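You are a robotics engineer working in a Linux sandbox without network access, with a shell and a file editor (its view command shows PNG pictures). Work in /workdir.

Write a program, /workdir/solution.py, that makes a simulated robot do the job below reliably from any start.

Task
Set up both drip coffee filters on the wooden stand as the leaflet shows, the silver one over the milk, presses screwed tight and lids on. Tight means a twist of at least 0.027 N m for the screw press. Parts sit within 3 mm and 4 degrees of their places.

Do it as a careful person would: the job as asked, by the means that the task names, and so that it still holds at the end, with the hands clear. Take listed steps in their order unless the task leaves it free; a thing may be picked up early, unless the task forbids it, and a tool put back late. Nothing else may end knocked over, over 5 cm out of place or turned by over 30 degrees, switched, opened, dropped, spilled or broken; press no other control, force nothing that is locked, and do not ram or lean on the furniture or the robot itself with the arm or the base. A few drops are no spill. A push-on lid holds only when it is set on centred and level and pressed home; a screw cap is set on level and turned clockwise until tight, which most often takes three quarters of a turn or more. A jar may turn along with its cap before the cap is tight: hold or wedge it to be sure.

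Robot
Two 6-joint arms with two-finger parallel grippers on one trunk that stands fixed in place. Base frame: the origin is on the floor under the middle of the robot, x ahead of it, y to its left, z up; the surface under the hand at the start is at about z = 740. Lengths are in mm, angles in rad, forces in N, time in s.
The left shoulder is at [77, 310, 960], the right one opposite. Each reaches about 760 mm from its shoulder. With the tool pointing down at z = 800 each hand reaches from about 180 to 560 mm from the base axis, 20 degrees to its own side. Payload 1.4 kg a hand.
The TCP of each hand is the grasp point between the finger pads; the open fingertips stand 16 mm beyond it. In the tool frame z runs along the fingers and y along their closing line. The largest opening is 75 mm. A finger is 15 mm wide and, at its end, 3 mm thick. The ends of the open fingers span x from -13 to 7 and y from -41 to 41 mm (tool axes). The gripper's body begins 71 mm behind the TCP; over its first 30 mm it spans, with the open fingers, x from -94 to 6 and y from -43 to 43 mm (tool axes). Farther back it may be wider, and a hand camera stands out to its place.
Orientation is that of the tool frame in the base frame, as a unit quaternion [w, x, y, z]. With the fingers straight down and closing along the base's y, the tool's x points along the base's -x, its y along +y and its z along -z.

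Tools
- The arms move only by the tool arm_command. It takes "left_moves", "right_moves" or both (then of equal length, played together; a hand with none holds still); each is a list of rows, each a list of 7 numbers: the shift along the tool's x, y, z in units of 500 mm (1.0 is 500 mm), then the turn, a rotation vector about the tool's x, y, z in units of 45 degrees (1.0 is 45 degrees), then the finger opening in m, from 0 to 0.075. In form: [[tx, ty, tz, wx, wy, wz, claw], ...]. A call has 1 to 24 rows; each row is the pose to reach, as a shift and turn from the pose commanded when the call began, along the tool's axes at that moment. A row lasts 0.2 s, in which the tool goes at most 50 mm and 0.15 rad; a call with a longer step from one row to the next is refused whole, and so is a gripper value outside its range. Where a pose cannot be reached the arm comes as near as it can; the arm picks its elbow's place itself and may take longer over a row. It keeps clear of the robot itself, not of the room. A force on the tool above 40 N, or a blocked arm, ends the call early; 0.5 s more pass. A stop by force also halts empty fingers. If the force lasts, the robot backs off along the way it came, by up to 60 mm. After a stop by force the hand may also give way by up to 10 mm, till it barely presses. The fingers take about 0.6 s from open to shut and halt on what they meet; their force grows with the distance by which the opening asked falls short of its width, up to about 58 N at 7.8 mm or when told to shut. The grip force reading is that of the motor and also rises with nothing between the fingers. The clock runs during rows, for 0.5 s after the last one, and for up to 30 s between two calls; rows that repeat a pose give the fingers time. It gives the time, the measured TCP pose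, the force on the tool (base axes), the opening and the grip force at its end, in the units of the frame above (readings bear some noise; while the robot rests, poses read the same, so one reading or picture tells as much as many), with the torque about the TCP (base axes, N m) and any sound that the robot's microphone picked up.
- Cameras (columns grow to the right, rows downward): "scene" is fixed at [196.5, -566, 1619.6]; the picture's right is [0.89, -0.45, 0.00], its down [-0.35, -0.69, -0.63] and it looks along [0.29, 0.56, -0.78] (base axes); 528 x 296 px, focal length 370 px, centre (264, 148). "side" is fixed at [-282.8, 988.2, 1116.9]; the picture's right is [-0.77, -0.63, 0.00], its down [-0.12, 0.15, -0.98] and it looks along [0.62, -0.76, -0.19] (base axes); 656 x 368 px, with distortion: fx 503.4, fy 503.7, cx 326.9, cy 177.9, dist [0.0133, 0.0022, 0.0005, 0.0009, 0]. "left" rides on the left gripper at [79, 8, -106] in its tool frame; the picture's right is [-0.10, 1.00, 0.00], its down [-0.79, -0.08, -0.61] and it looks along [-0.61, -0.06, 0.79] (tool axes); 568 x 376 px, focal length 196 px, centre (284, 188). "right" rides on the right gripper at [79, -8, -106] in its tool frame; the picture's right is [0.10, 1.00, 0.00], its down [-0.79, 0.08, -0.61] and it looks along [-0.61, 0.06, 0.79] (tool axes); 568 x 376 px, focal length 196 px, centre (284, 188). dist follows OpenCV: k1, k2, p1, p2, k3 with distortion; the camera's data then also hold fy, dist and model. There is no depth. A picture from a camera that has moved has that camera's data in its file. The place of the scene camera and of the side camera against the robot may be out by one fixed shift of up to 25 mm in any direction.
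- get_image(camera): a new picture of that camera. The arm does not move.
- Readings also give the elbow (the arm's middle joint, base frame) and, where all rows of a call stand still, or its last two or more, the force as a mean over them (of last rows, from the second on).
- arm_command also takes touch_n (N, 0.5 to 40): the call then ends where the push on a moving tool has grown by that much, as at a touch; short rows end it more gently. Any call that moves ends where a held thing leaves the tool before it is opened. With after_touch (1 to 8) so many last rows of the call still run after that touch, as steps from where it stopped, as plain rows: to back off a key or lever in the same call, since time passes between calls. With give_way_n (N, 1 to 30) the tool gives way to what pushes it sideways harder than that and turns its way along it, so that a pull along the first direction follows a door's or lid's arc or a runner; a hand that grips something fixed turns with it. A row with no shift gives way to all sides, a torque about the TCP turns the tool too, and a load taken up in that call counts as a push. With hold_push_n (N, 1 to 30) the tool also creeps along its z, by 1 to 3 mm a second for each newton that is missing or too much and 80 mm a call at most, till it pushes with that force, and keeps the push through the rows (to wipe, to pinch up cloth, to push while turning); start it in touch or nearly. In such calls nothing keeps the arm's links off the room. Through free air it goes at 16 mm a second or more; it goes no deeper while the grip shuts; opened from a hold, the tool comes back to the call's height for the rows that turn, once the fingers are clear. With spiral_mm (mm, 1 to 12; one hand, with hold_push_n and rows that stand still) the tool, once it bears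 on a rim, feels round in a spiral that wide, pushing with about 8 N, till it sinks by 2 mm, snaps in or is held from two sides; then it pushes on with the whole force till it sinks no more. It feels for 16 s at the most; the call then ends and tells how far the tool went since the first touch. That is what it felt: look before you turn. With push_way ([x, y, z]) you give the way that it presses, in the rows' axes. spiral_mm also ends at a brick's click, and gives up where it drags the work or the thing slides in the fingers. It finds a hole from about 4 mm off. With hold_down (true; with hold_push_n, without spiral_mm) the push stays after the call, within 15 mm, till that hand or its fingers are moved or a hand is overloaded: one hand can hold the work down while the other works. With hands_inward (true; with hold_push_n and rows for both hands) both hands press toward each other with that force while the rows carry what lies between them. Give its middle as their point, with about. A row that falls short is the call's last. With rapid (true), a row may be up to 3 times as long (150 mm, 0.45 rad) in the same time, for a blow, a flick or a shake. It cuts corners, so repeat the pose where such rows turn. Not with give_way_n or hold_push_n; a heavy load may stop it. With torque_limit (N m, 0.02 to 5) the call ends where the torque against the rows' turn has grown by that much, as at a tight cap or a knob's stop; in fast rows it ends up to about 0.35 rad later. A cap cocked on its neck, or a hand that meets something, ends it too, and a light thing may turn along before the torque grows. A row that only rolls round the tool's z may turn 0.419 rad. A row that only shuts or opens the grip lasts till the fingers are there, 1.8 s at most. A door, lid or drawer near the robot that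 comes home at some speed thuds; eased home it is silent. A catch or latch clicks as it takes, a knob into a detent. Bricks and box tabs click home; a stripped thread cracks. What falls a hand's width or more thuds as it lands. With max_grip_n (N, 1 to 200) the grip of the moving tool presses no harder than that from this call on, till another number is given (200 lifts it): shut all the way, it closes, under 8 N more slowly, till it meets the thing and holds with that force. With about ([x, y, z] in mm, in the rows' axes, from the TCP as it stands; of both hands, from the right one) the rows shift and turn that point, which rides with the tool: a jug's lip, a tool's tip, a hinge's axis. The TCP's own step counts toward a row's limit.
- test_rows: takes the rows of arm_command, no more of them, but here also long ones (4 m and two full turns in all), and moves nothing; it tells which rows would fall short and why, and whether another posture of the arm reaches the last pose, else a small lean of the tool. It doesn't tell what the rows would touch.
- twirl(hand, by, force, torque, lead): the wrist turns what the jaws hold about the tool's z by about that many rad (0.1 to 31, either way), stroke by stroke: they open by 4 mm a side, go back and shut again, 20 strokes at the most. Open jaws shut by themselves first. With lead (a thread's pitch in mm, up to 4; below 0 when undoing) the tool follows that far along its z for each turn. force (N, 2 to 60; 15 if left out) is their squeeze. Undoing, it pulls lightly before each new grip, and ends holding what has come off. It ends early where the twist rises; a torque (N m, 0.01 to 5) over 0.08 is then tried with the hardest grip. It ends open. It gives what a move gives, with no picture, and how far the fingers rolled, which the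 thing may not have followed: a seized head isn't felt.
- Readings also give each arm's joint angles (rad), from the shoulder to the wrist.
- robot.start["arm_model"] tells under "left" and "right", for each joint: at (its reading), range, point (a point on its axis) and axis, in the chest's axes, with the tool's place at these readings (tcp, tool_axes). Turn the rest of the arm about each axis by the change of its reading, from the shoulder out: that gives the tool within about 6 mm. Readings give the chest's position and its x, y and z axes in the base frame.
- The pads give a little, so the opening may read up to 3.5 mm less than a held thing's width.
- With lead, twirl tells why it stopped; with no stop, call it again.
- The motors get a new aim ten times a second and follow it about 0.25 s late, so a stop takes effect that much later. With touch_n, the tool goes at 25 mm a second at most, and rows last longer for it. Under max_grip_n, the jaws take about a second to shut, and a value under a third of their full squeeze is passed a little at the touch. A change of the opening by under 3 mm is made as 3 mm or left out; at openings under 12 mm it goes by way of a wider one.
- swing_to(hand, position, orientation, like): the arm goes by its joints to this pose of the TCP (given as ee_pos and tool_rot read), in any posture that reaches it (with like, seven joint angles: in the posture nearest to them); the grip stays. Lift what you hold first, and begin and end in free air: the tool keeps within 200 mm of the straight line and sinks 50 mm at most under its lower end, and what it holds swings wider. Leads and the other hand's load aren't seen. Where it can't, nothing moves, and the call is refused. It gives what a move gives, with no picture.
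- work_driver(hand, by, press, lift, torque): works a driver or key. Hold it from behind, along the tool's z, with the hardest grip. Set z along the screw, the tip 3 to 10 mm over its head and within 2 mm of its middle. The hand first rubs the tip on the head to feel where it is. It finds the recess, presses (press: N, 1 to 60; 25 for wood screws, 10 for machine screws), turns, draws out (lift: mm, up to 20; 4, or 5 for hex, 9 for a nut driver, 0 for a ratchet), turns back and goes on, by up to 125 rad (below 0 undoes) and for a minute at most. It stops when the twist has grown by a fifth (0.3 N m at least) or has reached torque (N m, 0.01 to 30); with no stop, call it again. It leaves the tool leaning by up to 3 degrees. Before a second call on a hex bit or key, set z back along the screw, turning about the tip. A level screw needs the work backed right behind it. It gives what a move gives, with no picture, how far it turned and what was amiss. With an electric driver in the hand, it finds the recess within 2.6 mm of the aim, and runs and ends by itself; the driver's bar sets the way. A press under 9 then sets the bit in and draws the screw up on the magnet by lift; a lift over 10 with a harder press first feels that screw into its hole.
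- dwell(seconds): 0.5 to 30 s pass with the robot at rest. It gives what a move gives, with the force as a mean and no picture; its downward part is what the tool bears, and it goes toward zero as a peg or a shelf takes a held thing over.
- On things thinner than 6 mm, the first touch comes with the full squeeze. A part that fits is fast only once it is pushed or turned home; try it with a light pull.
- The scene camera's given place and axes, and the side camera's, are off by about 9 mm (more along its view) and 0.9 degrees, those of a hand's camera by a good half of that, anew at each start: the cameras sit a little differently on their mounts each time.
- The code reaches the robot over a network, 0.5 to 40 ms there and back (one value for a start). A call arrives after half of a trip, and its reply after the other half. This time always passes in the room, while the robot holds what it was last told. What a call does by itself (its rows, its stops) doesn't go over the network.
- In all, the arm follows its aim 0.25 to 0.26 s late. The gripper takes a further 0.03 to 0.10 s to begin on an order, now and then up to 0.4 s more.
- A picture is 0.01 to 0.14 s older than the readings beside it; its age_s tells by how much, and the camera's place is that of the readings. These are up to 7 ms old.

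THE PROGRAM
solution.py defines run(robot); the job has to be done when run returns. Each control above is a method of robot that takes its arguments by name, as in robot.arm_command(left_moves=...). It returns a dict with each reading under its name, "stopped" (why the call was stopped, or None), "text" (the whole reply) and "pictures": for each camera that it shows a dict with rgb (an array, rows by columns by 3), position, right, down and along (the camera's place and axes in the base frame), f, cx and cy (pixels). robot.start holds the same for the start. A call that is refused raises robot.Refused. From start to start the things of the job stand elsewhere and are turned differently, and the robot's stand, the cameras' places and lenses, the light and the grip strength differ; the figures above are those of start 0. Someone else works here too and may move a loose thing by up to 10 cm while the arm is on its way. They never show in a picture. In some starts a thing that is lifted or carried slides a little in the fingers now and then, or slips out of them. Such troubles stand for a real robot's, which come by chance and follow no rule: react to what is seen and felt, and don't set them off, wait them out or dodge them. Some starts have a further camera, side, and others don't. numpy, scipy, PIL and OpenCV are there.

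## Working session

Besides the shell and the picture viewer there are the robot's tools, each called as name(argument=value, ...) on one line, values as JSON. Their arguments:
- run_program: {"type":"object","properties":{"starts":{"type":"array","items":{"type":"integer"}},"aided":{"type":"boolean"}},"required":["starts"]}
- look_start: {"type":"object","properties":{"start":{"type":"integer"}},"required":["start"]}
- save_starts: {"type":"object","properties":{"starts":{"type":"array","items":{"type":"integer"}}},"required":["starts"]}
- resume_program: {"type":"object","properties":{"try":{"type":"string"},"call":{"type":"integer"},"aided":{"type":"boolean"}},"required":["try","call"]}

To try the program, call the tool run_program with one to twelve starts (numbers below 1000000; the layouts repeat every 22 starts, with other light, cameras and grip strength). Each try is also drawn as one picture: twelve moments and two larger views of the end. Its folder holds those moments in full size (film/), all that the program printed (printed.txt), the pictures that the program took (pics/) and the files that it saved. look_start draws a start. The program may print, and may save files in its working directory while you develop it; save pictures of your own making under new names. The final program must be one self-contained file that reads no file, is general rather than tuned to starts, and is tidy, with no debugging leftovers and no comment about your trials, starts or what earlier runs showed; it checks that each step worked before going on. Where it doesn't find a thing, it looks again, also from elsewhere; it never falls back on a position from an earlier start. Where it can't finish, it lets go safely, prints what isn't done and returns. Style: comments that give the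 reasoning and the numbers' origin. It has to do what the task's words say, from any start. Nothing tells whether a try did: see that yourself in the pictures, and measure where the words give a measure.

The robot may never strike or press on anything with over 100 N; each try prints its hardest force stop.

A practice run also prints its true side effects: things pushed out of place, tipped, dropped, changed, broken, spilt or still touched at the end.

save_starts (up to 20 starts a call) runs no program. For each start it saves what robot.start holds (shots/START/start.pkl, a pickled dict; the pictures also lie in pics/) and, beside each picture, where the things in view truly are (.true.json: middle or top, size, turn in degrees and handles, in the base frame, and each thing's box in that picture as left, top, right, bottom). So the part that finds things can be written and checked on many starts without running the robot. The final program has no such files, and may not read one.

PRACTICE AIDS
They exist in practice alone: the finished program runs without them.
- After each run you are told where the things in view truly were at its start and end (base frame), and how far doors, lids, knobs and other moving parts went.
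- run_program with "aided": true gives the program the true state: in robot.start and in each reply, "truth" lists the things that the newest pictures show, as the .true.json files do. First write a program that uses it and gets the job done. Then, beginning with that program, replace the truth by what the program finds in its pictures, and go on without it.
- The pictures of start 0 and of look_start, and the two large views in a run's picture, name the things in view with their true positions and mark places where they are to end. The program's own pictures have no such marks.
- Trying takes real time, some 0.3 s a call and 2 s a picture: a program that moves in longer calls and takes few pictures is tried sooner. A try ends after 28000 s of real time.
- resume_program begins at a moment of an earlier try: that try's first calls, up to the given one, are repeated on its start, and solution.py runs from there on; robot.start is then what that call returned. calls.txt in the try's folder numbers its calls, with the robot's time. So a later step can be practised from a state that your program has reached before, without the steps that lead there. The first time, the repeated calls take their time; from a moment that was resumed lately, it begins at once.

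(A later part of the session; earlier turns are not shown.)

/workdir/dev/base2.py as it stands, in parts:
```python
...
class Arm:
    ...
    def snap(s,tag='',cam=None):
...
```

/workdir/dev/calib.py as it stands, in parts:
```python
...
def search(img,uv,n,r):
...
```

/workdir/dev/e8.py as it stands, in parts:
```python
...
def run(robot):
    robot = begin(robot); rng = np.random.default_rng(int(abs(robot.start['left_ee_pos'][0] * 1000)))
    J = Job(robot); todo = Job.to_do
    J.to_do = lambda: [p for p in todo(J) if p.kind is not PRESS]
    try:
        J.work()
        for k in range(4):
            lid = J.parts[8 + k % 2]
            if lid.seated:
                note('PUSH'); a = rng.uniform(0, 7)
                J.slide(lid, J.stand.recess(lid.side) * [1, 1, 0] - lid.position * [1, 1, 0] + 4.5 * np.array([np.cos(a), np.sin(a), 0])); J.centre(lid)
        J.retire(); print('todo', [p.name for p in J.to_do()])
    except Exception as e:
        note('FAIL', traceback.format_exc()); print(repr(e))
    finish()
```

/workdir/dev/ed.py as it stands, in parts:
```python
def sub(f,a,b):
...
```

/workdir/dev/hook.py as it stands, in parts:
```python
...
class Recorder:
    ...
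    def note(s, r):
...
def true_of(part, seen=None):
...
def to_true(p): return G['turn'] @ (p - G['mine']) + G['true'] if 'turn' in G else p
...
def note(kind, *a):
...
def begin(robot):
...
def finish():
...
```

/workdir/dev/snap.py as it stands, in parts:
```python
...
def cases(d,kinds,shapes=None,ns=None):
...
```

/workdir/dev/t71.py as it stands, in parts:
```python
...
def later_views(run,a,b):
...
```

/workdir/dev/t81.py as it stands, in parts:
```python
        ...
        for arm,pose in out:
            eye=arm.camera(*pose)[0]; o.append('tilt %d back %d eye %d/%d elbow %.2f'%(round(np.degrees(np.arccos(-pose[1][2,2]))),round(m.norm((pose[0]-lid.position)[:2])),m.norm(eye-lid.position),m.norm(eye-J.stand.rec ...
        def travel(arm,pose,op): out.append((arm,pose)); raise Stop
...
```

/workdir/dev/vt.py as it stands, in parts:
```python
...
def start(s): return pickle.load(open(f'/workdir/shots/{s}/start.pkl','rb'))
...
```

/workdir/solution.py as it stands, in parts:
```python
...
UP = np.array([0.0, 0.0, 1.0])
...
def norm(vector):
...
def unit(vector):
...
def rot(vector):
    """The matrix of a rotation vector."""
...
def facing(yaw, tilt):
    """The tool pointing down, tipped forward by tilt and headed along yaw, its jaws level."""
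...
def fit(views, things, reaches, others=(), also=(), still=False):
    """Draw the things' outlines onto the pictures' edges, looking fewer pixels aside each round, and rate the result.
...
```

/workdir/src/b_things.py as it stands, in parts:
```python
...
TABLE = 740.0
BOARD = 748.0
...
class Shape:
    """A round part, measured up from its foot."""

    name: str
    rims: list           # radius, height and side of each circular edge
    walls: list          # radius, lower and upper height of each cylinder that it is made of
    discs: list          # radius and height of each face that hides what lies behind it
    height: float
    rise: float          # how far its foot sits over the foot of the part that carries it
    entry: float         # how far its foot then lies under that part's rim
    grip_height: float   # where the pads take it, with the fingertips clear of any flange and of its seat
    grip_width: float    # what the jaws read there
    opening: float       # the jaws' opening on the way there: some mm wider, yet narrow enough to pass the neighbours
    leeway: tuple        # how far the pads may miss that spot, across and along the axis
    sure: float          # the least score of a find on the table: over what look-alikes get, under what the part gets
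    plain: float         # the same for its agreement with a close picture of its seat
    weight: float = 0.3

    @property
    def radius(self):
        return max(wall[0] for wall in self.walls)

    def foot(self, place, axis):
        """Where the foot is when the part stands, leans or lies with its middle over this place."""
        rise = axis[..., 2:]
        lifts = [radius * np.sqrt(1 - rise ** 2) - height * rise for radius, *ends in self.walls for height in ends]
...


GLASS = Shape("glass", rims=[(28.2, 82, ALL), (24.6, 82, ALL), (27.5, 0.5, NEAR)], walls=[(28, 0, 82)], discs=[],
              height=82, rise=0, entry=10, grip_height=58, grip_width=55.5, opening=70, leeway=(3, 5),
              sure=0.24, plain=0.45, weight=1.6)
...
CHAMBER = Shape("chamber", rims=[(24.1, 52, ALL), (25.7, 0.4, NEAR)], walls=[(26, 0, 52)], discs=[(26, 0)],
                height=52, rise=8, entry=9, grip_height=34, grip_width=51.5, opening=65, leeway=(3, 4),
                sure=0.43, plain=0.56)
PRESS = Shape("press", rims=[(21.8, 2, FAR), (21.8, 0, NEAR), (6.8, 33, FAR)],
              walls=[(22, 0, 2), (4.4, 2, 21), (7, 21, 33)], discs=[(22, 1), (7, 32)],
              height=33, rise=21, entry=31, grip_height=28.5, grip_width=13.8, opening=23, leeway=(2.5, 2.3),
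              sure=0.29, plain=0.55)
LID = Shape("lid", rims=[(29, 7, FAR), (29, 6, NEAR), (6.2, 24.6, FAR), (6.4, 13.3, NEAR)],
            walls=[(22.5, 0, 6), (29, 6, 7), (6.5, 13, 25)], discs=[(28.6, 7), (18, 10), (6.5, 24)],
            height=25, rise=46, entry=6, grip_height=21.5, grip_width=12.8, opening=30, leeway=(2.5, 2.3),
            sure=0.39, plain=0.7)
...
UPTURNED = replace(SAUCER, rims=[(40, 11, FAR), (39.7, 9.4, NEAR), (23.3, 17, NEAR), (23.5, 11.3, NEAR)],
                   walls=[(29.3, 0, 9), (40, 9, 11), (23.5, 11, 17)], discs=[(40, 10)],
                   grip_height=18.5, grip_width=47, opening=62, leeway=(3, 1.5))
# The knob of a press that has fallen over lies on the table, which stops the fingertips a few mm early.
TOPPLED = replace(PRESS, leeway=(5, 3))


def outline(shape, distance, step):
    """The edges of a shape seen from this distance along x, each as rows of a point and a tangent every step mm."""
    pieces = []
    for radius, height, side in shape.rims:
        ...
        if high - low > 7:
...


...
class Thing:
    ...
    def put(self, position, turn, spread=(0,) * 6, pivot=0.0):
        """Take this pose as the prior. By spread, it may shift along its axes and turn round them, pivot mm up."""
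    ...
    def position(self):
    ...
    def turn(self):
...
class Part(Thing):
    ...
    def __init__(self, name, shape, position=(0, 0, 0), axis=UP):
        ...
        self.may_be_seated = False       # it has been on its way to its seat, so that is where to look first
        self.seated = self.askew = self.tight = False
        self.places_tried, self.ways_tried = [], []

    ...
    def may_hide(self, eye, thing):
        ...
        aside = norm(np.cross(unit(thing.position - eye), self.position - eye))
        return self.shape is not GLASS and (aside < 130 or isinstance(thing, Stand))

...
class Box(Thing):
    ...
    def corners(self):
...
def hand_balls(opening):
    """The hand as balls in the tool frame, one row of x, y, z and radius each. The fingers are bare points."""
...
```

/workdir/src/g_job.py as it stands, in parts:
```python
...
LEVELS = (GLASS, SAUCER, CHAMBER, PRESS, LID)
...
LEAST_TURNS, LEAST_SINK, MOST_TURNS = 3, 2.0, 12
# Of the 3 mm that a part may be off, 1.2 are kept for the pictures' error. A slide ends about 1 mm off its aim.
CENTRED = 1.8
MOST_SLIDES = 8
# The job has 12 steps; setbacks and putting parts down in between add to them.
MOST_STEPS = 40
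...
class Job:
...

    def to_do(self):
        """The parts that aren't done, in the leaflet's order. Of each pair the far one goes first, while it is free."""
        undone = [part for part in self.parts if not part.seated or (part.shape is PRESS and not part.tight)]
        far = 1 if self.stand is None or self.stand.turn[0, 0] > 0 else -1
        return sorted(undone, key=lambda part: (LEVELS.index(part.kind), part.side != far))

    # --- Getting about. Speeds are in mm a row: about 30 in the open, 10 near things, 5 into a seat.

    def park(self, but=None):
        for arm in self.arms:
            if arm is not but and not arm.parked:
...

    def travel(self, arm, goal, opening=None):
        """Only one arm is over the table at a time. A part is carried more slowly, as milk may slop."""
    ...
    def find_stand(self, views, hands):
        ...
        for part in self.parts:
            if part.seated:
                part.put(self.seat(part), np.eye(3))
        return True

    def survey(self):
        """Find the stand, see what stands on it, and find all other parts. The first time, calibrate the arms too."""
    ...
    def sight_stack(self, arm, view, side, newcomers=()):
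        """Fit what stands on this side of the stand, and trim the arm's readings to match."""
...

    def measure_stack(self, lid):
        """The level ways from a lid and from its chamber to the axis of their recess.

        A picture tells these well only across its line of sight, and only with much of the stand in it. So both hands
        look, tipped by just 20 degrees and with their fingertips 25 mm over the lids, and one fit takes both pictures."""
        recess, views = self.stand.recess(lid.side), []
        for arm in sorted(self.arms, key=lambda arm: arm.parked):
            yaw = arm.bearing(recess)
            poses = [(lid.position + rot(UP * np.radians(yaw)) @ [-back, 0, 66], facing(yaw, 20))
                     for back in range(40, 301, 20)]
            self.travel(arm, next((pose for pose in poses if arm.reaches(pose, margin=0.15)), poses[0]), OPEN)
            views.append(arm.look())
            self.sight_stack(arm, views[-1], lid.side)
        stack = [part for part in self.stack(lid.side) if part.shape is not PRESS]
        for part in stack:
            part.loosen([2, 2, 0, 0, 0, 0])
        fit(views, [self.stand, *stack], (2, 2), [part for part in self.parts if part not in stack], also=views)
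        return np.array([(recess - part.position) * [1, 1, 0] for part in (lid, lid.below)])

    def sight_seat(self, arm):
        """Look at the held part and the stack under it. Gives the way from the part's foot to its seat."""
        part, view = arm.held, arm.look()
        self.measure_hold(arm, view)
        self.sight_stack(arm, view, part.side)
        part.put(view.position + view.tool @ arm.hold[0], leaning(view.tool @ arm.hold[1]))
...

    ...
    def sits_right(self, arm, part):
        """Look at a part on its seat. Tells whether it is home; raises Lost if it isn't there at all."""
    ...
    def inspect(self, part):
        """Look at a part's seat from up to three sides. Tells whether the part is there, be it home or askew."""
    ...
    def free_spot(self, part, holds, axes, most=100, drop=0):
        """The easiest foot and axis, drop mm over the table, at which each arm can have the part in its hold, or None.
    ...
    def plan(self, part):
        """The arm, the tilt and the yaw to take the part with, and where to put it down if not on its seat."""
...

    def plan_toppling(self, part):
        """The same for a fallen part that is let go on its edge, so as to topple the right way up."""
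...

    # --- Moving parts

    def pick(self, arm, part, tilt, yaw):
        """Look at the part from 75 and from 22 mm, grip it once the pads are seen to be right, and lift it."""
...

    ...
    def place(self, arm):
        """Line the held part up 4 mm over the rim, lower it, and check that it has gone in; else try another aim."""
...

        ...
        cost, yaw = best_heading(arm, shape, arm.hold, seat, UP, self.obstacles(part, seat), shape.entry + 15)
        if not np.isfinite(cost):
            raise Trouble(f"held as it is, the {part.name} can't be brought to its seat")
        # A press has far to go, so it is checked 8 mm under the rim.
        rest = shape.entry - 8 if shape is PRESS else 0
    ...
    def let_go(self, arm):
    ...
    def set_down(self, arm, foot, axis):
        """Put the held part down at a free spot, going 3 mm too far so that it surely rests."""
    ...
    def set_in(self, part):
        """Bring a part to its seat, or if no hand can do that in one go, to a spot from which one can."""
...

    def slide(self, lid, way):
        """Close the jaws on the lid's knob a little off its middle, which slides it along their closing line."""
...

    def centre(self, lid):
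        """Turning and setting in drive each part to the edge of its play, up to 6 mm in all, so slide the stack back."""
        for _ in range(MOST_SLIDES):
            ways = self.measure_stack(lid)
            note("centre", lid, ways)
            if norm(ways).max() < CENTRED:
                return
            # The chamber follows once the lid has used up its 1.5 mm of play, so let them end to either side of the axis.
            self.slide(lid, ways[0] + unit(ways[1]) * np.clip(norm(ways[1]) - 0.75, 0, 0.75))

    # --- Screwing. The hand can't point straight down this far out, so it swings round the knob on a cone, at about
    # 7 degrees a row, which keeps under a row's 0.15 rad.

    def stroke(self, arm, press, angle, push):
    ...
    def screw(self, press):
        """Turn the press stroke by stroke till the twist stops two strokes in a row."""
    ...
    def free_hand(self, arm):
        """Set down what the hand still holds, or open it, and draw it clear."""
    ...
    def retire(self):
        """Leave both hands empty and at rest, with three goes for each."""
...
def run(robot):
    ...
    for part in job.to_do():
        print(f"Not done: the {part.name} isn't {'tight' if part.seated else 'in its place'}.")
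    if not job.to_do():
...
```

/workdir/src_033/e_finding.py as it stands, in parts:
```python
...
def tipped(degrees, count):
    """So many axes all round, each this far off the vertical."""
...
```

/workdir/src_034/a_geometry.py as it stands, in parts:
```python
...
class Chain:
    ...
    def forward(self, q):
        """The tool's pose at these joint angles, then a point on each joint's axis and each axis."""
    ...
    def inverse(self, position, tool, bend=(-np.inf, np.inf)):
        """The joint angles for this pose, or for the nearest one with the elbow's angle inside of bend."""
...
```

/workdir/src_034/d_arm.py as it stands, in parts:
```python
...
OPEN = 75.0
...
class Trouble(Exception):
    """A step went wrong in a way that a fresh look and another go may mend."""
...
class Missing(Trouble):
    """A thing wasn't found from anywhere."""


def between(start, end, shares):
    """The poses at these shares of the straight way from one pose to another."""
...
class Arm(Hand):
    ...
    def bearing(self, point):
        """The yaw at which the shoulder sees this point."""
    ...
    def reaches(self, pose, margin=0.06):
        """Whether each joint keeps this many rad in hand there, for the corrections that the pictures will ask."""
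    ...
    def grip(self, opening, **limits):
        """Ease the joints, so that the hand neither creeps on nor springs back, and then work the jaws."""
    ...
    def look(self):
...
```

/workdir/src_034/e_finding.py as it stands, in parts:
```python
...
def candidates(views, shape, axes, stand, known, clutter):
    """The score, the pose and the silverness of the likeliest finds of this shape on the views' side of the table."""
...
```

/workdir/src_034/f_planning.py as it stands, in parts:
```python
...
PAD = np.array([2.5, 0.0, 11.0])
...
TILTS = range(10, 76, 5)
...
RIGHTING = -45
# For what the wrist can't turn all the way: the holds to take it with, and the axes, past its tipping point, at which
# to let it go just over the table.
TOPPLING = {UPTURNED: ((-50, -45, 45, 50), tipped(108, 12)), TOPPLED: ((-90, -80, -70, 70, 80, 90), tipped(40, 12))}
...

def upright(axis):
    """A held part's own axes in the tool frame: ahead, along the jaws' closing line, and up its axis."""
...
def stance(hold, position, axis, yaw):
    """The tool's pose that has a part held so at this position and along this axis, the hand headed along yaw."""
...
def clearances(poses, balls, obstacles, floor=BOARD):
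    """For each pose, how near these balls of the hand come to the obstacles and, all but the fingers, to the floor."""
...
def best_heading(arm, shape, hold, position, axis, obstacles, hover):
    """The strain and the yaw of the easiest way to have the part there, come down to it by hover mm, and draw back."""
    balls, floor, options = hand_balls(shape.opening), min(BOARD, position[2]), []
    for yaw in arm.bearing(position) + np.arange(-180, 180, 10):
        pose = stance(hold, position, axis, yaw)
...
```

View /workdir/pics/a.png

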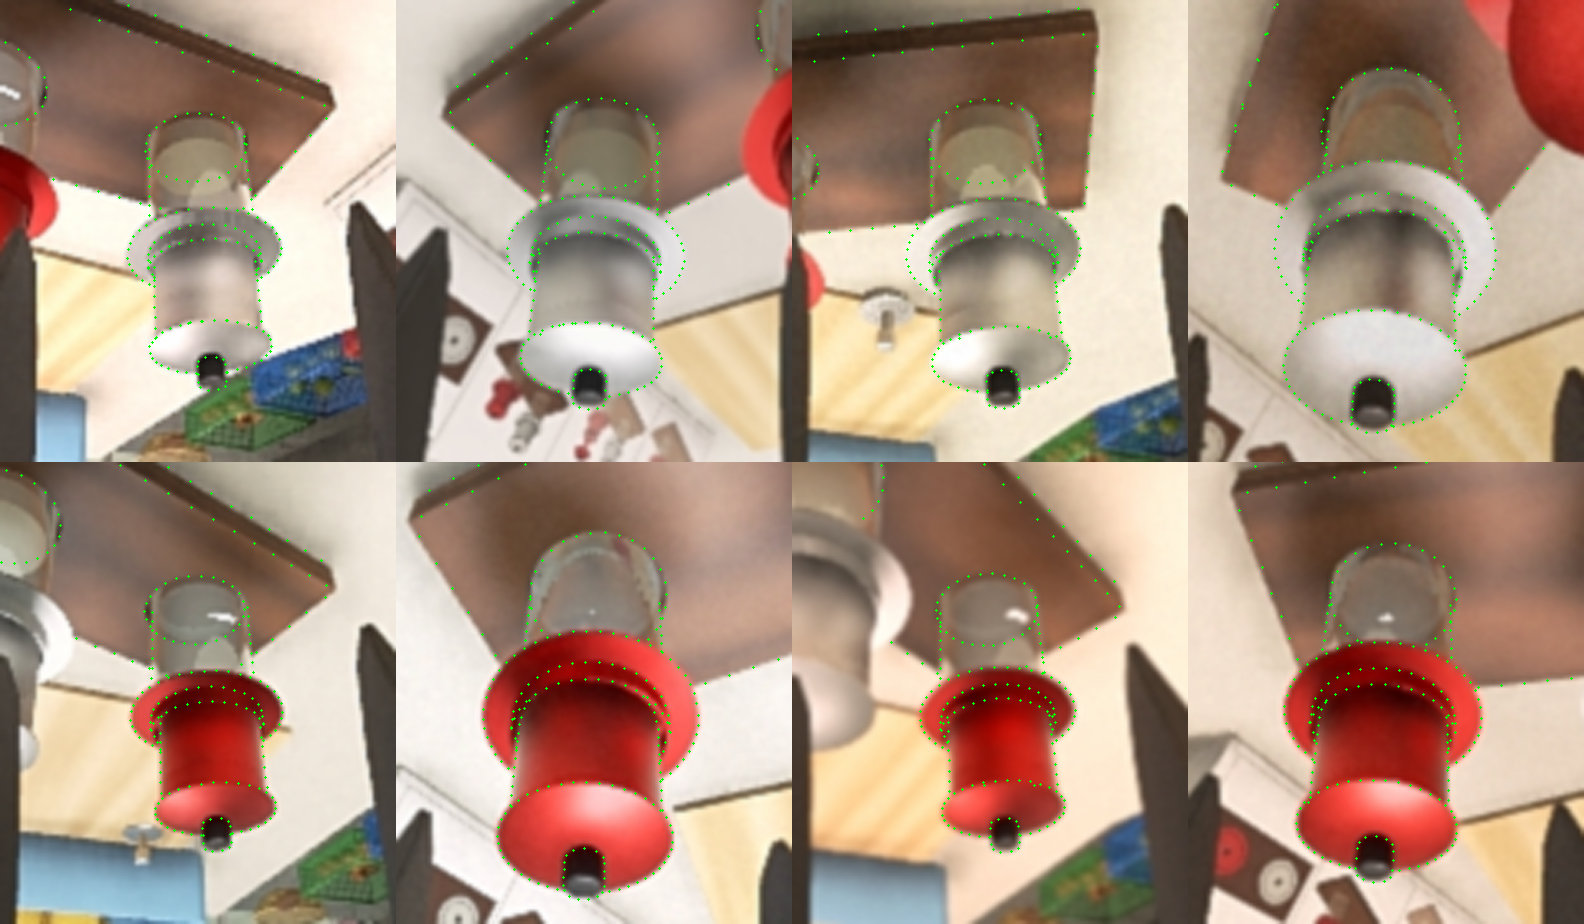

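```bash
cd /workdir && grep -h " plan " runs/0[23]*/log.txt | python3 -c "
import sys,re,ast
L=[]
for l in sys.stdin:
    m=re.search(r'plan (.*) (\[\(.*\])',l)
    if not m: continue
    try: v=eval(m.group(2).replace('inf','1e9'))
    except Exception: continue
    if len(v)==3: L.append((v[1][0],m.group(1),v[1][1:]))
print(len(L)); print([x for x in sorted(set(L)) if x[0]>14])"; grep -n "TOPPLING" src/*.py; sed -n 1,20p src/e_finding.py; sed -n 160,236p src/e_finding.py; cat dev/ed.py
```

```text
826
src/f_planning.py:22:TOPPLING = {UPTURNED: ((-50, -45, 45, 50), tipped(108, 12)), TOPPLED: ((-90, -80, -70, 70, 80, 90), tipped(40, 12))}
src/g_job.py:398:        tilts, axes = TOPPLING[part.shape]
src/g_job.py:502:        topples = part.shape in TOPPLING


# ---------------------------------------------------------------------------------------------------------------------
# Finding things on the table
# ---------------------------------------------------------------------------------------------------------------------

# With the hand tipped as far as its camera lets it, the pads get this far from the shoulder's axis.
REACH = 750.0
# A part stands upright, or leans by up to 21 degrees where it overhangs a board's edge. The fit makes up the rest.
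LEANS = np.vstack([UP, tipped(8, 6), tipped(16, 12)])
LYING = tipped(90, 36)
# How else each kind may come to rest after a fall. A press rests on the rims of its disc and knob, which differ by
# 15 mm in radius and lie 33 mm apart, so it points 23 degrees down.
FALLS = {GLASS: [(GLASS, LYING)], CHAMBER: [(CHAMBER, LYING)], PRESS: [(TOPPLED, tipped(113, 36))],
         SAUCER: [(UPTURNED, LEANS)], LID: []}
# How far a part is likely to lie from where a search has put it: along its axes (mm) and round them (rad).
FIND_SPREAD = [5, 5, 3, 0.1, 0.1, 0]


def brown_patch(view):
            total += end * shown.all() * np.log(np.log(colours.sum(1) + 20).std() / 0.11 + 0.1)
    return total


def candidates(views, shape, axes, stand, known, clutter):
    """The score, the pose and the silverness of the likeliest finds of this shape on the views' side of the table."""
    def is_free(points):
        return np.all([thing.distance(points) > 0 for thing in known + clutter], 0)

    def in_reach(points):
        return norm((points - hand.chain.points[0])[..., :2]) < REACH

    def refined(place, axes):
        part = Part("", shape)
        return settle_on(views, part, *poses_round(shape, place, axes), known), part

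    # Try a place every 4 mm, which is some 2 pixels, and more coarsely for the long sides of what lies.
    lying = axes is not LEANS
    hand, step = views[0].hand, 4 + shape.height / 27 * lying
    places = grid(np.arange(220, 810, step), hand.side * np.arange(-40, 560, step), [BOARD - 2])
    places[stand.distance(places) < 0, 2] = STAND_TOP
    places = places[in_reach(places) & is_free(places + 10 * UP)]
    on_board, on_table = 2 * UP, -6 * UP
    scores = np.max([likeness(views, shape, shape.foot(places + lift, axis), np.tile(axis, (len(places), 1)),
                              step / 3, known)
                     for axis, lift in (itertools.product(axes[::2], (on_board, on_table)) if lying else [(UP, 0)])], 0)
    # Then refine the best few, 30 mm apart. What lies has more look-alikes, in the straight edges of the boards.
    for _ in range(16 if lying else 5):
        place = places[scores.argmax()]
        scores[norm(places - place) < 30] = -1
        # On the bare table a part has nothing to lean on.
        score, part = max(refined(place + on_board, axes), refined(place + on_table, axes if lying else [UP]),
                          key=lambda find: find[0])
        if in_reach(part.middle) and is_free(part.position + 10 * part.axis):
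            if lying:
                yield score, part, 0.0
            else:
                yield score * (1 if is_borne(views, part) else 0.5), part, silverness(views, part)


def find_parts(views, missing, stand, known, clutter, fallen):
    """Search for these parts, if so told also fallen over. Gives those that weren't found.

    The plainest kinds go first, and what is found is blanked out for the rest."""
    known, lost = list(known), []
    sides = [[view for view in views if view.hand.side == side] for side in (1, -1)]
    for kind in (SAUCER, LID, CHAMBER, PRESS, GLASS):
        wanted = [part for part in missing if part.kind is kind]
        if not wanted:
            continue
        pool = [entry for side in filter(None, sides) for shape, axes in [(kind, LEANS)] + FALLS[kind] * fallen
                for entry in candidates(side, shape, axes, stand, known, clutter)]
        # A place where the hand has come away empty counts less each time, so a look-alike can't hold the job up.
        tried, finds = [place for part in wanted for place in part.places_tried], []
        pool.sort(key=lambda entry: -entry[0] * 0.8 ** sum(norm(entry[1].middle - place) < 25 for place in tried))
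        # An upright saucer passes for an upturned one, but not the other way round.
        pool.sort(key=lambda entry: entry[1].shape is UPTURNED)
        for score, seen, silver in pool:
            # No two parts of a kind can have their middles within 40 mm.
            if score > kind.sure and all(norm(seen.middle - other.middle) > 40 for _, other in finds):
                finds.append((silver, seen))
        note("pool", kind.name, [round(float(e[0]), 2) for e in pool][:4], [round(float(f[0]), 2) for f in finds[:2]])
        # A find on the table is surer than one askew on a stack, so that one stands only if the table has too few.
        wanted = [part for part in wanted if len(finds) >= len(wanted) or not part.askew]
        if len(finds) < len(wanted):
            lost += wanted
            continue
        for part, (_, seen) in zip(wanted, sorted(finds[:len(wanted)], key=lambda find: -find[0])):
            if seen.lies and kind is not PRESS:
                # The outline of a lying tube is nearly the same either way round.
                turned = Part("", kind)
                settle_on(views, turned, *poses_round(kind, seen.middle - UP * kind.radius, [-seen.axis]), known)
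                seen = max(seen, turned, key=lambda way: openness(views, way))
            part.shape, part.askew = seen.shape, False
            part.put(seen.position, seen.turn, FIND_SPREAD)
            known.append(part)
    return lost
def sub(f,a,b):
    f='/workdir/src/'+f; s=open(f).read(); assert s.count(a)==1,(f,a,s.count(a)); open(f,'w').write(s.replace(a,b))
def between(f,a,b,new):
    """replace from the start of a up to (not including) b; b=None: to the end"""
    f='/workdir/src/'+f; s=open(f).read(); assert s.count(a)==1,(f,a,s.count(a)); i=s.index(a); j=len(s) if b is None else s.index(b,i+1); open(f,'w').write(s[:i]+new+s[j:])Traceback (most recent call last):
  File "<string>", line 10, in <module>
    print(len(L)); print([x for x in sorted(set(L)) if x[0]>14])
                                     ~~~~~~^^^^^^^^
TypeError: '<' not supported between instances of 'str' and 'float'
```

```bash
cd /workdir && grep  " plan " runs/0[23]*/log.txt | python3 -c "
import sys,re,ast
L={}
for l in sys.stdin:
    m=re.search(r'plan (.*?) (\[\(.*\])',l)
    if not m: continue
    try: v=eval(m.group(2).replace('inf','1e9'))
    except Exception: continue
    if len(v)==3 and isinstance(v[1][0],float) and v[1][0]>12: L[l[5:16],m.group(1)[-7:]]=v[1]
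for k,v in sorted(L.items(),key=lambda kv:kv[1][0]): print(k,v)"
```

```text
('033_start12', 's glass') (1000000000.0, 'right', 10)
('036_start70', 's glass') (1000000000.0, 'right', -145)
('037_start26', 'chamber') (1000000000.0, 'left', 10)
```

```bash
cd /workdir && cp -r src src_037 && python3 - <<'E'
import sys; sys.path.insert(0,'dev')
from ed import sub,between
sub('b_things.py','''    weight: float = 0.3
''','''    weight: float = 0.3
    short: float = 0.0   # how far the pads stop short of its axis
''')
sub('b_things.py','''TOPPLED = replace(PRESS, leeway=(5, 3))
''','''TOPPLED = replace(PRESS, leeway=(5, 3))
# A cup beyond the usual reach is pinched under its rim, by the fingertips' foremost corners. These lie 10 mm ahead of
# the pads and 6 above, and may meet the wall 4 mm short of its widest. The hand can tip further, too: 30 mm in all.
FAR_OUT = {shape: replace(shape, grip_height=shape.height - 10, short=14, grip_width=shape.grip_width - 1, leeway=(3, 3))
           for shape in (GLASS, CHAMBER)}
''')
sub('b_things.py','return self.shape is not GLASS and','return self.kind is not GLASS and')
sub('b_things.py','self.seated = self.askew = self.tight = False','self.seated = self.askew = self.tight = self.centred = False')
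between('f_planning.py',"# For what the wrist can't turn all the way",'def upright','''# For what can only be let go somewhere else first: the holds to take it with, the axes to let it go at, and from what
# height. What the wrist can't turn all the way is let go past its tipping point, just over the table.
DETOURS = {UPTURNED: ((-50, -45, 45, 50), tipped(108, 12), 20),
           TOPPLED: ((-90, -80, -70, 70, 80, 90), tipped(40, 12), 20),
           **{shape: (range(45, 81), [UP], 0) for shape in FAR_OUT.values()}}


def planned_hold(shape, tilt):
    """A hold is the part's foot and its axis in the tool frame. This one has the pads at the shape's grip."""
    ahead, _, axis = facing(0, tilt)
    return PAD + ahead * shape.short - axis * shape.grip_height, axis


''')
sub('f_planning.py','''    balls, floor, options = hand_balls(shape.opening), min(BOARD, position[2]), []
''','''    # Only near the robot is the table bare under the hand; farther out its camera hangs over the boards.
    balls, floor, options = hand_balls(shape.opening), min(BOARD, position[2]) if position[0] < 650 else BOARD, []
''')
between('g_job.py','    def plan_toppling','    # --- Moving parts','''    def plan_detour(self, part):
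        """The same for a part that is to be toppled the right way up, or fetched from far out."""
        tilts, axes, drop = DETOURS[part.shape]
        takes = self.ways(part, part.position, part.axis, tilts, 20)
        for most, (arm, tilt) in itertools.product((20, 60), sorted(takes, key=takes.get)):
            cost, yaw = takes[arm, tilt]
            spot = cost < most and self.free_spot(part, [(arm, planned_hold(part.shape, tilt))], axes, most, drop)
            if spot:
                note("detour", part.name, round(cost, 1), arm.name, tilt)
                return arm, tilt, yaw, spot
        raise Missing(f"no hand can take the {part.name} where it is")

''')
between('g_job.py','        topples = part.shape in TOPPLING','    def slide','''        if part.shape in FAR_OUT and not part.lies:
            # A strain of 30 is a nearly straight elbow, with the camera 6 mm over the board.
            if min(self.ways(part, part.position, part.axis, TILTS, 20).values())[0] > 30:
                part.shape = FAR_OUT[part.shape]
        arm, tilt, yaw, spot = self.plan_detour(part) if part.shape in DETOURS else self.plan(part)
        part.ways_tried.append((arm, tilt))
        part.may_be_seated = part.askew
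        self.pick(arm, part, tilt, yaw)
        part.may_be_seated, part.tight, part.centred = spot is None, False, False
        if spot:
            self.set_down(arm, *spot)
            if part.shape in DETOURS:
                self.survey()
            return
        self.place(arm)
        self.let_go(arm)
        with contextlib.suppress(Lost):
            part.seated = self.sits_right(arm, part)
        if not part.seated and not (self.inspect(part) and part.seated):
            raise Trouble(f"the {part.name} doesn't sit right")

    # --- Centring. Turning and setting in drive each part to the edge of its play, up to 6 mm in all at the lid.

''')
between('g_job.py','    def measure_stack','    def sight_seat','')
sub('g_job.py','''    def slide(self, lid, way):''','''    def measure_stack(self, lid):
        """The level ways from a lid and from its chamber to the axis of their recess.

        A picture tells these well only across its line of sight, and with much of the stand in it. So both hands look
        from 25 mm over the lids, turned inward by 25 degrees so that their lines of sight cross about squarely."""
        recess, views = self.stand.recess(lid.side), []
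        for arm in sorted(self.arms, key=lambda arm: arm.parked):
            poses = [(lid.position + rot(UP * np.radians(yaw)) @ [-back, 0, 66], facing(yaw, 25))
                     for yaw in arm.bearing(recess) - arm.side * np.array([25, 12, 0]) for back in range(60, 201, 20)]
            self.travel(arm, next((pose for pose in poses if arm.reaches(pose, margin=0.15)), poses[-1]), OPEN)
            views.append(arm.look())
            self.sight_stack(arm, views[-1], lid.side)
        # The fit begins with the lid's offset shared out down the stack. It frees the heights too, since a rim that is
        # drawn 1 mm too low would else seem farther away.
        stack = [part for part in self.stack(lid.side) if part.shape is not PRESS]
        heights, aside = [part.position[2] for part in stack], lid.position - recess
        for part, height, share in zip(stack, heights, (0.3, 0.6, 1, 1)):
            part.put([*(recess + aside * share)[:2], height], np.eye(3), [3, 3, 3, 0, 0, 0])
        fit(views, [self.stand, *stack], (3, 2, 2), [part for part in self.parts if part not in stack], also=views)
        for part, height in zip(stack, heights):
            part.put([*part.position[:2], height], np.eye(3))
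        return np.array([(recess - part.position) * [1, 1, 0] for part in (lid, lid.below)])

    def slide(self, lid, way):''')
sub('g_job.py','''        if not np.isfinite(cost):
            return
        across''','''        if not np.isfinite(cost):
            raise Trouble(f"no hand can get at the {lid.name}")
        across''')
between('g_job.py','    def centre(self, lid):','    # --- Screwing','''    def centre(self, lid):
        """Slide the stack back over its recess, till lid and chamber are seen to be there."""
        for limit in OFF_CENTRE:
            ways = self.measure_stack(lid)
            note("centre", lid, ways)
            lid.centred = norm(ways).max() < limit
            if lid.centred:
                return
            # The chamber follows only once the lid has used up its 1.5 mm of play, so let them end to either side.
            self.slide(lid, ways[0] + unit(ways[1]) * np.clip(norm(ways[1]) - 0.75, 0, 0.75))
        raise Trouble(f"the {lid.name} doesn't come over its recess")

''')
between('g_job.py','# Of the 3 mm that','# The job has 12','''# How far lid and chamber may be seen off their recess's axis, slide after slide. Of the 3 mm allowed, about 1.2 are kept
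# for the pictures' error at first; as a slide ends about 1 mm off its aim, less is kept if it takes many.
OFF_CENTRE = (1.7, 1.7, 1.8, 1.9, 2.1, 2.3, 2.6, 3.0)
''')
sub('g_job.py','# The job has 12 steps;','# The job has 14 steps;')
between('g_job.py','    def to_do(self):','    # --- Getting about','''    def to_do(self):
        """The parts that aren't done, in the leaflet's order. Of each pair the far one goes first, while it is free.

        A press is screwed as soon as it is in; the stacks are centred once both lids are on."""
        undone = [part for part in self.parts if not part.seated or (part.kind is PRESS and not part.tight)]
        far = 1 if self.stand is None or self.stand.turn[0, 0] > 0 else -1
        undone.sort(key=lambda part: (LEVELS.index(part.kind), part.side != far))
        return undone + [part for part in self.parts if part.kind is LID and part.seated and not part.centred]

''')
sub('g_job.py','''                if part.seated:
                    self.screw(part)
                else:
                    self.set_in(part)
''','''                step = self.set_in if not part.seated else self.screw if part.kind is PRESS else self.centre
                step(part)
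''')
sub('g_job.py','''        print(f"Not done: the {part.name} isn't {'tight' if part.seated else 'in its place'}.")''','''        lack = "in its place" if not part.seated else "tight" if part.kind is PRESS else "centred"
        print(f"Not done: the {part.name} isn't {lack}.")''')
sub('d_arm.py','''"""A thing wasn't found from anywhere."""''','''"""A thing wasn't found from anywhere, or only out of reach."""''')
sub('e_finding.py','REACH = 750.0','REACH = 770.0')
sub('e_finding.py','np.arange(220, 810, step)','np.arange(220, 830, step)')
sub('e_finding.py',"# With the hand tipped as far as its camera lets it, the pads get this far from the shoulder's axis.","# With the hand tipped as far as its camera lets it, the fingertips get a glass this far from the shoulder's axis.")
E
dev/final.sh; cp solution_034.py solution.py; cat dev/t61.py dev/later.py dev/t71.py dev/sv.py | head -120
```

```text
2050 solution.py
245: 121: FAR_OUT = {shape: replace(shape, grip_height=shape.height - 10, short=14, grip_width=shape.grip_width - 1, leeway=(3, 3))
1391: 121: # How far lid and chamber may be seen off their recess's axis, slide after slide. Of the 3 mm allowed, about 1.2 are kept
"""first surveys of recorded runs with the fallen search on: errors, and the best false find of each kind"""
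import sys,time; sys.path.insert(0,'/workdir/dev')
from sv import *
for run in sys.argv[2:]:
    S=[]; t0=time.process_time()
    def patch(m):
        old=m.candidates; fp=m.find_parts
        def cand(views,shape,axes,*a):
            o=list(old(views,shape,axes,*a)); S.extend((s,p,axes is not m.LEANS or shape is m.UPTURNED) for s,p,sv in o); return o
        m.candidates=cand; m.find_parts=lambda *a:fp(*a[:-1],sys.argv[1]=='1')
    try: m,J,T=first_survey(run,patch)
    except Exception as e: print(run,repr(e)); continue
    def off(p):
        c=[t for t in T if any(k in t['name'] for k in m.KEY[p.shape.name])]
        return min([m.norm(m.to_true(p.middle)-t['centre']) for t in c]+[999])
    bad=[(p.name,round(off(p)),round(p.lean),p.shape is m.UPTURNED) for p in J.parts for t in [m.true_of(p,T)] if not p.found or t is None or off(p)>7 or abs(p.lean-t['tilt'])>5 or p.shape is m.UPTURNED]
    o=[]
    for k in m.LEVELS:
        f=[max([s for s,p,fl in S if p.shape.name==k.name and fl==w and off(p)>45]+[0]) for w in (0,1)]
        tr=min(max([s for s,p,fl in S if p.shape.name==k.name and not fl and m.norm(p.middle-q.middle)<12]+[0]) for q in J.parts if q.kind is k)
        o.append('%s %d/%d/%d'%(k.name[0],100*tr,100*f[0],100*f[1]))
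    print(run[1:3],run[-2:],*o,'%ds'%(time.process_time()-t0),*bad,flush=True)
"""later(run, a, b) -> J in the state of the survey that ends at call b, and that survey's rounds of views"""
from snap import *
def later(d,a,b):
    C=vt.calls(d); looks={n for _,n,*_ in vt.calls(f'/workdir/runs/{d}/snaps.pkl')}
    first=min(n for n in looks if a<n<=b)
    for name,n,J,arm,part in cases(d,['sits_right'],ns=[first]): break
    rounds=[[]]; last=None
    for i in range(a,b+1):
        if C[i][0]=='get_image' and i not in looks:
            c=C[i][1]['camera']; arm=J.arms[c=='right']; arm.play=arm.play*0
            if c=='left' and last=='right': rounds.append([])
            rounds[-1].append(m.View(arm,C[i][2]['pictures'][c],75)); last=c
    return J,rounds
def mine(p): return m.G['turn'].T@(np.array(p,float)-m.G['true'])+m.G['mine']
"""a later survey (calls a..b) of a recorded run: finds against truth"""
import sys,time; sys.path.insert(0,'/workdir/dev')
from sv import *
def later_views(run,a,b):
    m,J,T=first_survey(run); P=[];T={}
    with open(f'/workdir/runs/{run}/calls.pkl','rb') as f:
        for i in range(b+1):
            c=pickle.load(f)
            if i>a and c[0]=='get_image':
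                P.append((c[1]['camera'],c[2]['pictures'][c[1]['camera']])); T.update({(t['name'],'press' in t['name'] and t['centre'][1]>0):t for t in c[2].get('truth',[]) if 'size' in t})
    rounds=[[]]
    for i,(c,p) in enumerate(P):
        if i and c=='left' and P[i-1][0]=='right': rounds.append([])
        arm=J.arms[c=='right']; arm.play=arm.play*0; rounds[-1].append(m.View(arm,p,75.))
    for r in rounds: J.find_stand(r,[])
    return m,J,rounds,list(T.values())
if __name__=='__main__':
    m,J,rounds,T=later_views('033_start12',110,155); known=[J.stand]+[q for q in J.parts if q.kind in (m.SAUCER,m.LID,m.CHAMBER)]
    V=[v for v in rounds[0] if v.hand.side<0]
    for sh,ax in ((m.GLASS,m.LEANS),(m.GLASS,m.LYING)):
        print(sorted([(round(s,2),m.to_true(q.middle).round(),round(q.lean),round(sv,2)) for s,q,sv in m.candidates(V,sh,ax,J.stand,known,J.clutter)],key=lambda e:-e[0])[:4])
    p=J.parts[1]; s,q,_=max(m.candidates(V,m.GLASS,m.LEANS,J.stand,known,J.clutter),key=lambda e:e[0]); p.put(q.position,q.turn); print(J.plan(p)); print(open('log.txt').read()[-400:])
"""first survey of a recorded run, from its pictures alone"""
import sys,pickle,glob,os; sys.path.insert(0,'/workdir/dev')
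import replay,numpy as np,vt,cv2
def first_survey(run,patch=None):
    m=replay.load(hooks=('hook.py',)); m._dump=lambda *a:None
    if patch: patch(m)
    n=[int(l.split()[0]) for l in open(f'/workdir/runs/{run}/log.txt') if ' surveyed' in l][0]
    C=[]
    with open(f'/workdir/runs/{run}/calls.pkl','rb') as f:
        for i in range(n+1): C.append(pickle.load(f))
    class R:
        start=C[0][2]; n=0; t=0; Refused=KeyError
    T={}
    for c in C: T.update({(t['name'],'press' in t['name'] and t['centre'][1]>0):t for t in c[2].get('truth',[]) if 'size' in t})
    R.all=R.seen=list(T.values()); m.G['r']=R; J=m.Job(R)
    P=[(k['camera'],r['pictures'][k['camera']]) for nm,k,r in C if nm=='get_image']
    rounds=[[]]
    for i,p in enumerate(P):
        if i and p[0]=='left' and P[i-1][0]=='right': rounds.append([])
        rounds[-1].append(p)
    def look_round(shift):
        if not rounds: return []
        pics=rounds.pop(0); views=[]
        for arm in J.arms:
            own=[m.View(arm,p,75.) for c,p in pics if c==arm.name]
            if not arm.mount_shift.any(): own.insert(0,m.View(arm,R.start['pictures'][arm.name],75.)); m.fit_camera_mount(own)
            views+=own
        J.views=getattr(J,'views',[])+views
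        return views
    J.look_round=look_round; J.survey(); return m,J,R.all
```

```bash
cd /workdir && python3 - <<'E'
import sys; sys.path.insert(0,'dev')
from ed import sub,between
between('b_things.py','FAR_OUT = {','\n\ndef outline','''FAR_OUT = {cup: replace(cup, grip_height=cup.height - 10, short=14, grip_width=cup.grip_width - 1, leeway=(3, 3))
           for cup in (GLASS, CHAMBER)}
''')
between('g_job.py','# How far lid and chamber may be seen','OFF_CENTRE =','''# How far lid and chamber may be seen off their recess's axis, slide after slide. Of the 3 mm allowed, 1.3 are kept for
# the pictures' error at first; as a slide ends about 1 mm off its aim, less is kept if it takes many.
''')
E
cat > dev/t93.py <<'E'
"""far plans"""
import sys,json,time; sys.path.insert(0,'/workdir/dev')
import numpy as np,snap
from snap import m
name,n,J,arm,part=next(snap.cases('037_start26',('sight',)))
arm=J.arms[1]; sh=arm.forward(arm.q)[2][0]; print(sh,arm.chain.points[0])
for p in J.parts: p.found=True
for part,rs in ((J.parts[5],(680,695,705,715,730,738,744,750)),(J.parts[1],(720,735,745,755,765,772,780))):
    for r in rs:
        part.shape=part.kind; part.put([sh[0]+r*np.cos(.1),sh[1]-r*np.sin(.1),740],np.eye(3)); t0=time.time()
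        w=J.ways(part,part.position,part.axis,m.TILTS,20); k=min(w,key=w.get); part.shape=m.FAR_OUT[part.kind]
        try:
            a,t,y,s=J.plan_detour(part); pose=m.stance(m.planned_hold(part.shape,t),part.position,m.UP,y)
            o=(t,round(y),s[0],'elbow %.2f'%a.inverse(*pose)[2],'cam %.0f'%m.clearances([pose],m.hand_balls(65),[])[0])
        except m.Trouble as e: o=e
        print(part.kind.name,r,'normal %.1f'%w[k][0],k[1],'far',o,'%.1fs'%(time.time()-t0))
    part.put([0,900,740],np.eye(3))
E
python3 dev/t93.py; python3 - <<'E'
import sys; sys.path.insert(0,'/workdir/dev')
from t71 import *
m,J,rounds,T=later_views('033_start12',110,155); known=[J.stand]+[q for q in J.parts if q.kind in (m.SAUCER,m.LID,m.CHAMBER)]
V=[v for v in rounds[0] if v.hand.side<0]
s,q,_=max(m.candidates(V,m.GLASS,m.LEANS,J.stand,known,J.clutter),key=lambda e:e[0]); a=J.arms[1]
print(s,q.position,m.to_true(q.middle),m.norm((q.position-a.forward(a.q)[2][0])[:2]))
p=J.parts[1]; p.put(q.position,q.turn); p.shape=m.FAR_OUT[m.GLASS]; print(J.plan_detour(p)[1:])
E
```

```text
[  48.6 -302.2  915.6] [  59.9 -300.   918.9]
chamber 680 normal 11.3 55 far (56, -6, array([390., -40., 740.]), 'elbow 1.15', 'cam 16') 1.7s
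chamber 695 normal 15.9 55 far (56, -6, array([390., -40., 740.]), 'elbow 1.00', 'cam 16') 1.5s
chamber 705 normal 20.1 55 far (56, -6, array([390., -40., 740.]), 'elbow 0.89', 'cam 16') 1.6s
chamber 715 normal inf 10 far (57, -6, array([390., -40., 740.]), 'elbow 0.80', 'cam 13') 1.3s
chamber 730 normal inf 10 far (57, -6, array([390., -40., 740.]), 'elbow 0.51', 'cam 13') 1.2s
chamber 738 normal inf 10 far (60, -6, array([390.,   0., 740.]), 'elbow 0.54', 'cam 6') 1.1s
chamber 744 normal inf 10 far (62, -6, array([390.,   0., 740.]), 'elbow 0.52', 'cam 0') 1.2s
chamber 750 normal inf 10 far no hand can take the red filter's chamber where it is 0.6s
glass 720 normal 18.4 60 far (68, -6, array([390.,  40., 740.]), 'elbow 1.08', 'cam 15') 1.3s
glass 735 normal 25.8 65 far (68, -6, array([390.,  40., 740.]), 'elbow 0.93', 'cam 15') 1.2s
glass 745 normal inf 10 far (68, -6, array([390.,  40., 740.]), 'elbow 0.80', 'cam 15') 1.1s
glass 755 normal inf 10 far (68, -6, array([390.,  40., 740.]), 'elbow 0.63', 'cam 15') 1.1s
glass 765 normal inf 10 far (70, -6, array([390.,  40., 740.]), 'elbow 0.50', 'cam 10') 1.0s
glass 772 normal inf 10 far (73, -6, array([390.,  80., 740.]), 'elbow 0.47', 'cam 2') 1.0s
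glass 780 normal inf 10 far no hand can take the red filter's glass where it is 0.5s
0.5356697117830319 [ 797.  -330.3  741.7] [ 796.4 -329.2  782.7] 730.8896948980438
(68, -2.3549082127810066, (array([390.,  80., 740.]), array([0., 0., 1.])))
```

```bash
cd /workdir && sed -i 's/^REACH = 770.0/REACH = 760.0/; s/np.arange(220, 830, step)/np.arange(220, 820, step)/' src/e_finding.py && cat > dev/e10.py <<'E'
# practice only: put the right side's cups far out, then fetch them back
def run(robot):
    robot = begin(robot); rng = np.random.default_rng(int(abs(robot.start['left_ee_pos'][0] * 1000)))
    J = Job(robot); arm = J.arms[1]
    def where(p):
        arm.look(); t = true_of(p); sh = to_true(arm.forward(arm.q)[2][0])
        return t and (t['centre'], t['tilt'], round(norm((t['centre'] - sh)[:2])))
    try:
        J.survey(); sh = arm.forward(arm.q)[2][0]
        for part, r, a in ((J.parts[5], rng.uniform(722, 738), -0.1), (J.parts[1], rng.uniform(746, 758), 0.1)):
            part.shape = FAR_OUT[part.kind]; foot = np.array([sh[0] + r * np.cos(a), sh[1] + r * np.sin(a), TABLE])
            takes = J.ways(part, part.position, part.axis, range(45, 81), 20); gives = J.ways(part, foot, UP, range(45, 81), 20)
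            way = min(takes, key=lambda w: takes[w][0] + gives[w][0]); note('OUT', part.name, r, way[1], takes[way], gives[way])
            try:
                if not np.isfinite(takes[way][0] + gives[way][0]): raise Trouble('no way out')
                J.pick(arm, part, way[1], takes[way][1]); J.set_down(arm, foot, UP); print('out', part.name, round(r), where(part))
            except Trouble as e:
                print('out', part.name, e); J.free_hand(arm)
            part.shape = part.kind
        J.survey()
        for part in (J.parts[1], J.parts[5]):
            for go in range(3):
                if part.position[0] < 740: break
                try:
                    J.set_in(part); print('back', part.name, go, where(part))
                except Trouble as e:
                    print('back', part.name, e); note('SETBACK', e); J.free_hand(arm); J.survey()
        J.retire()
    except Exception as e:
        note('FAIL', traceback.format_exc()); print(repr(e))
    finish()
E
dev/build.sh dev/hook.py dev/e10.py
```

```text
2194 solution.py
```

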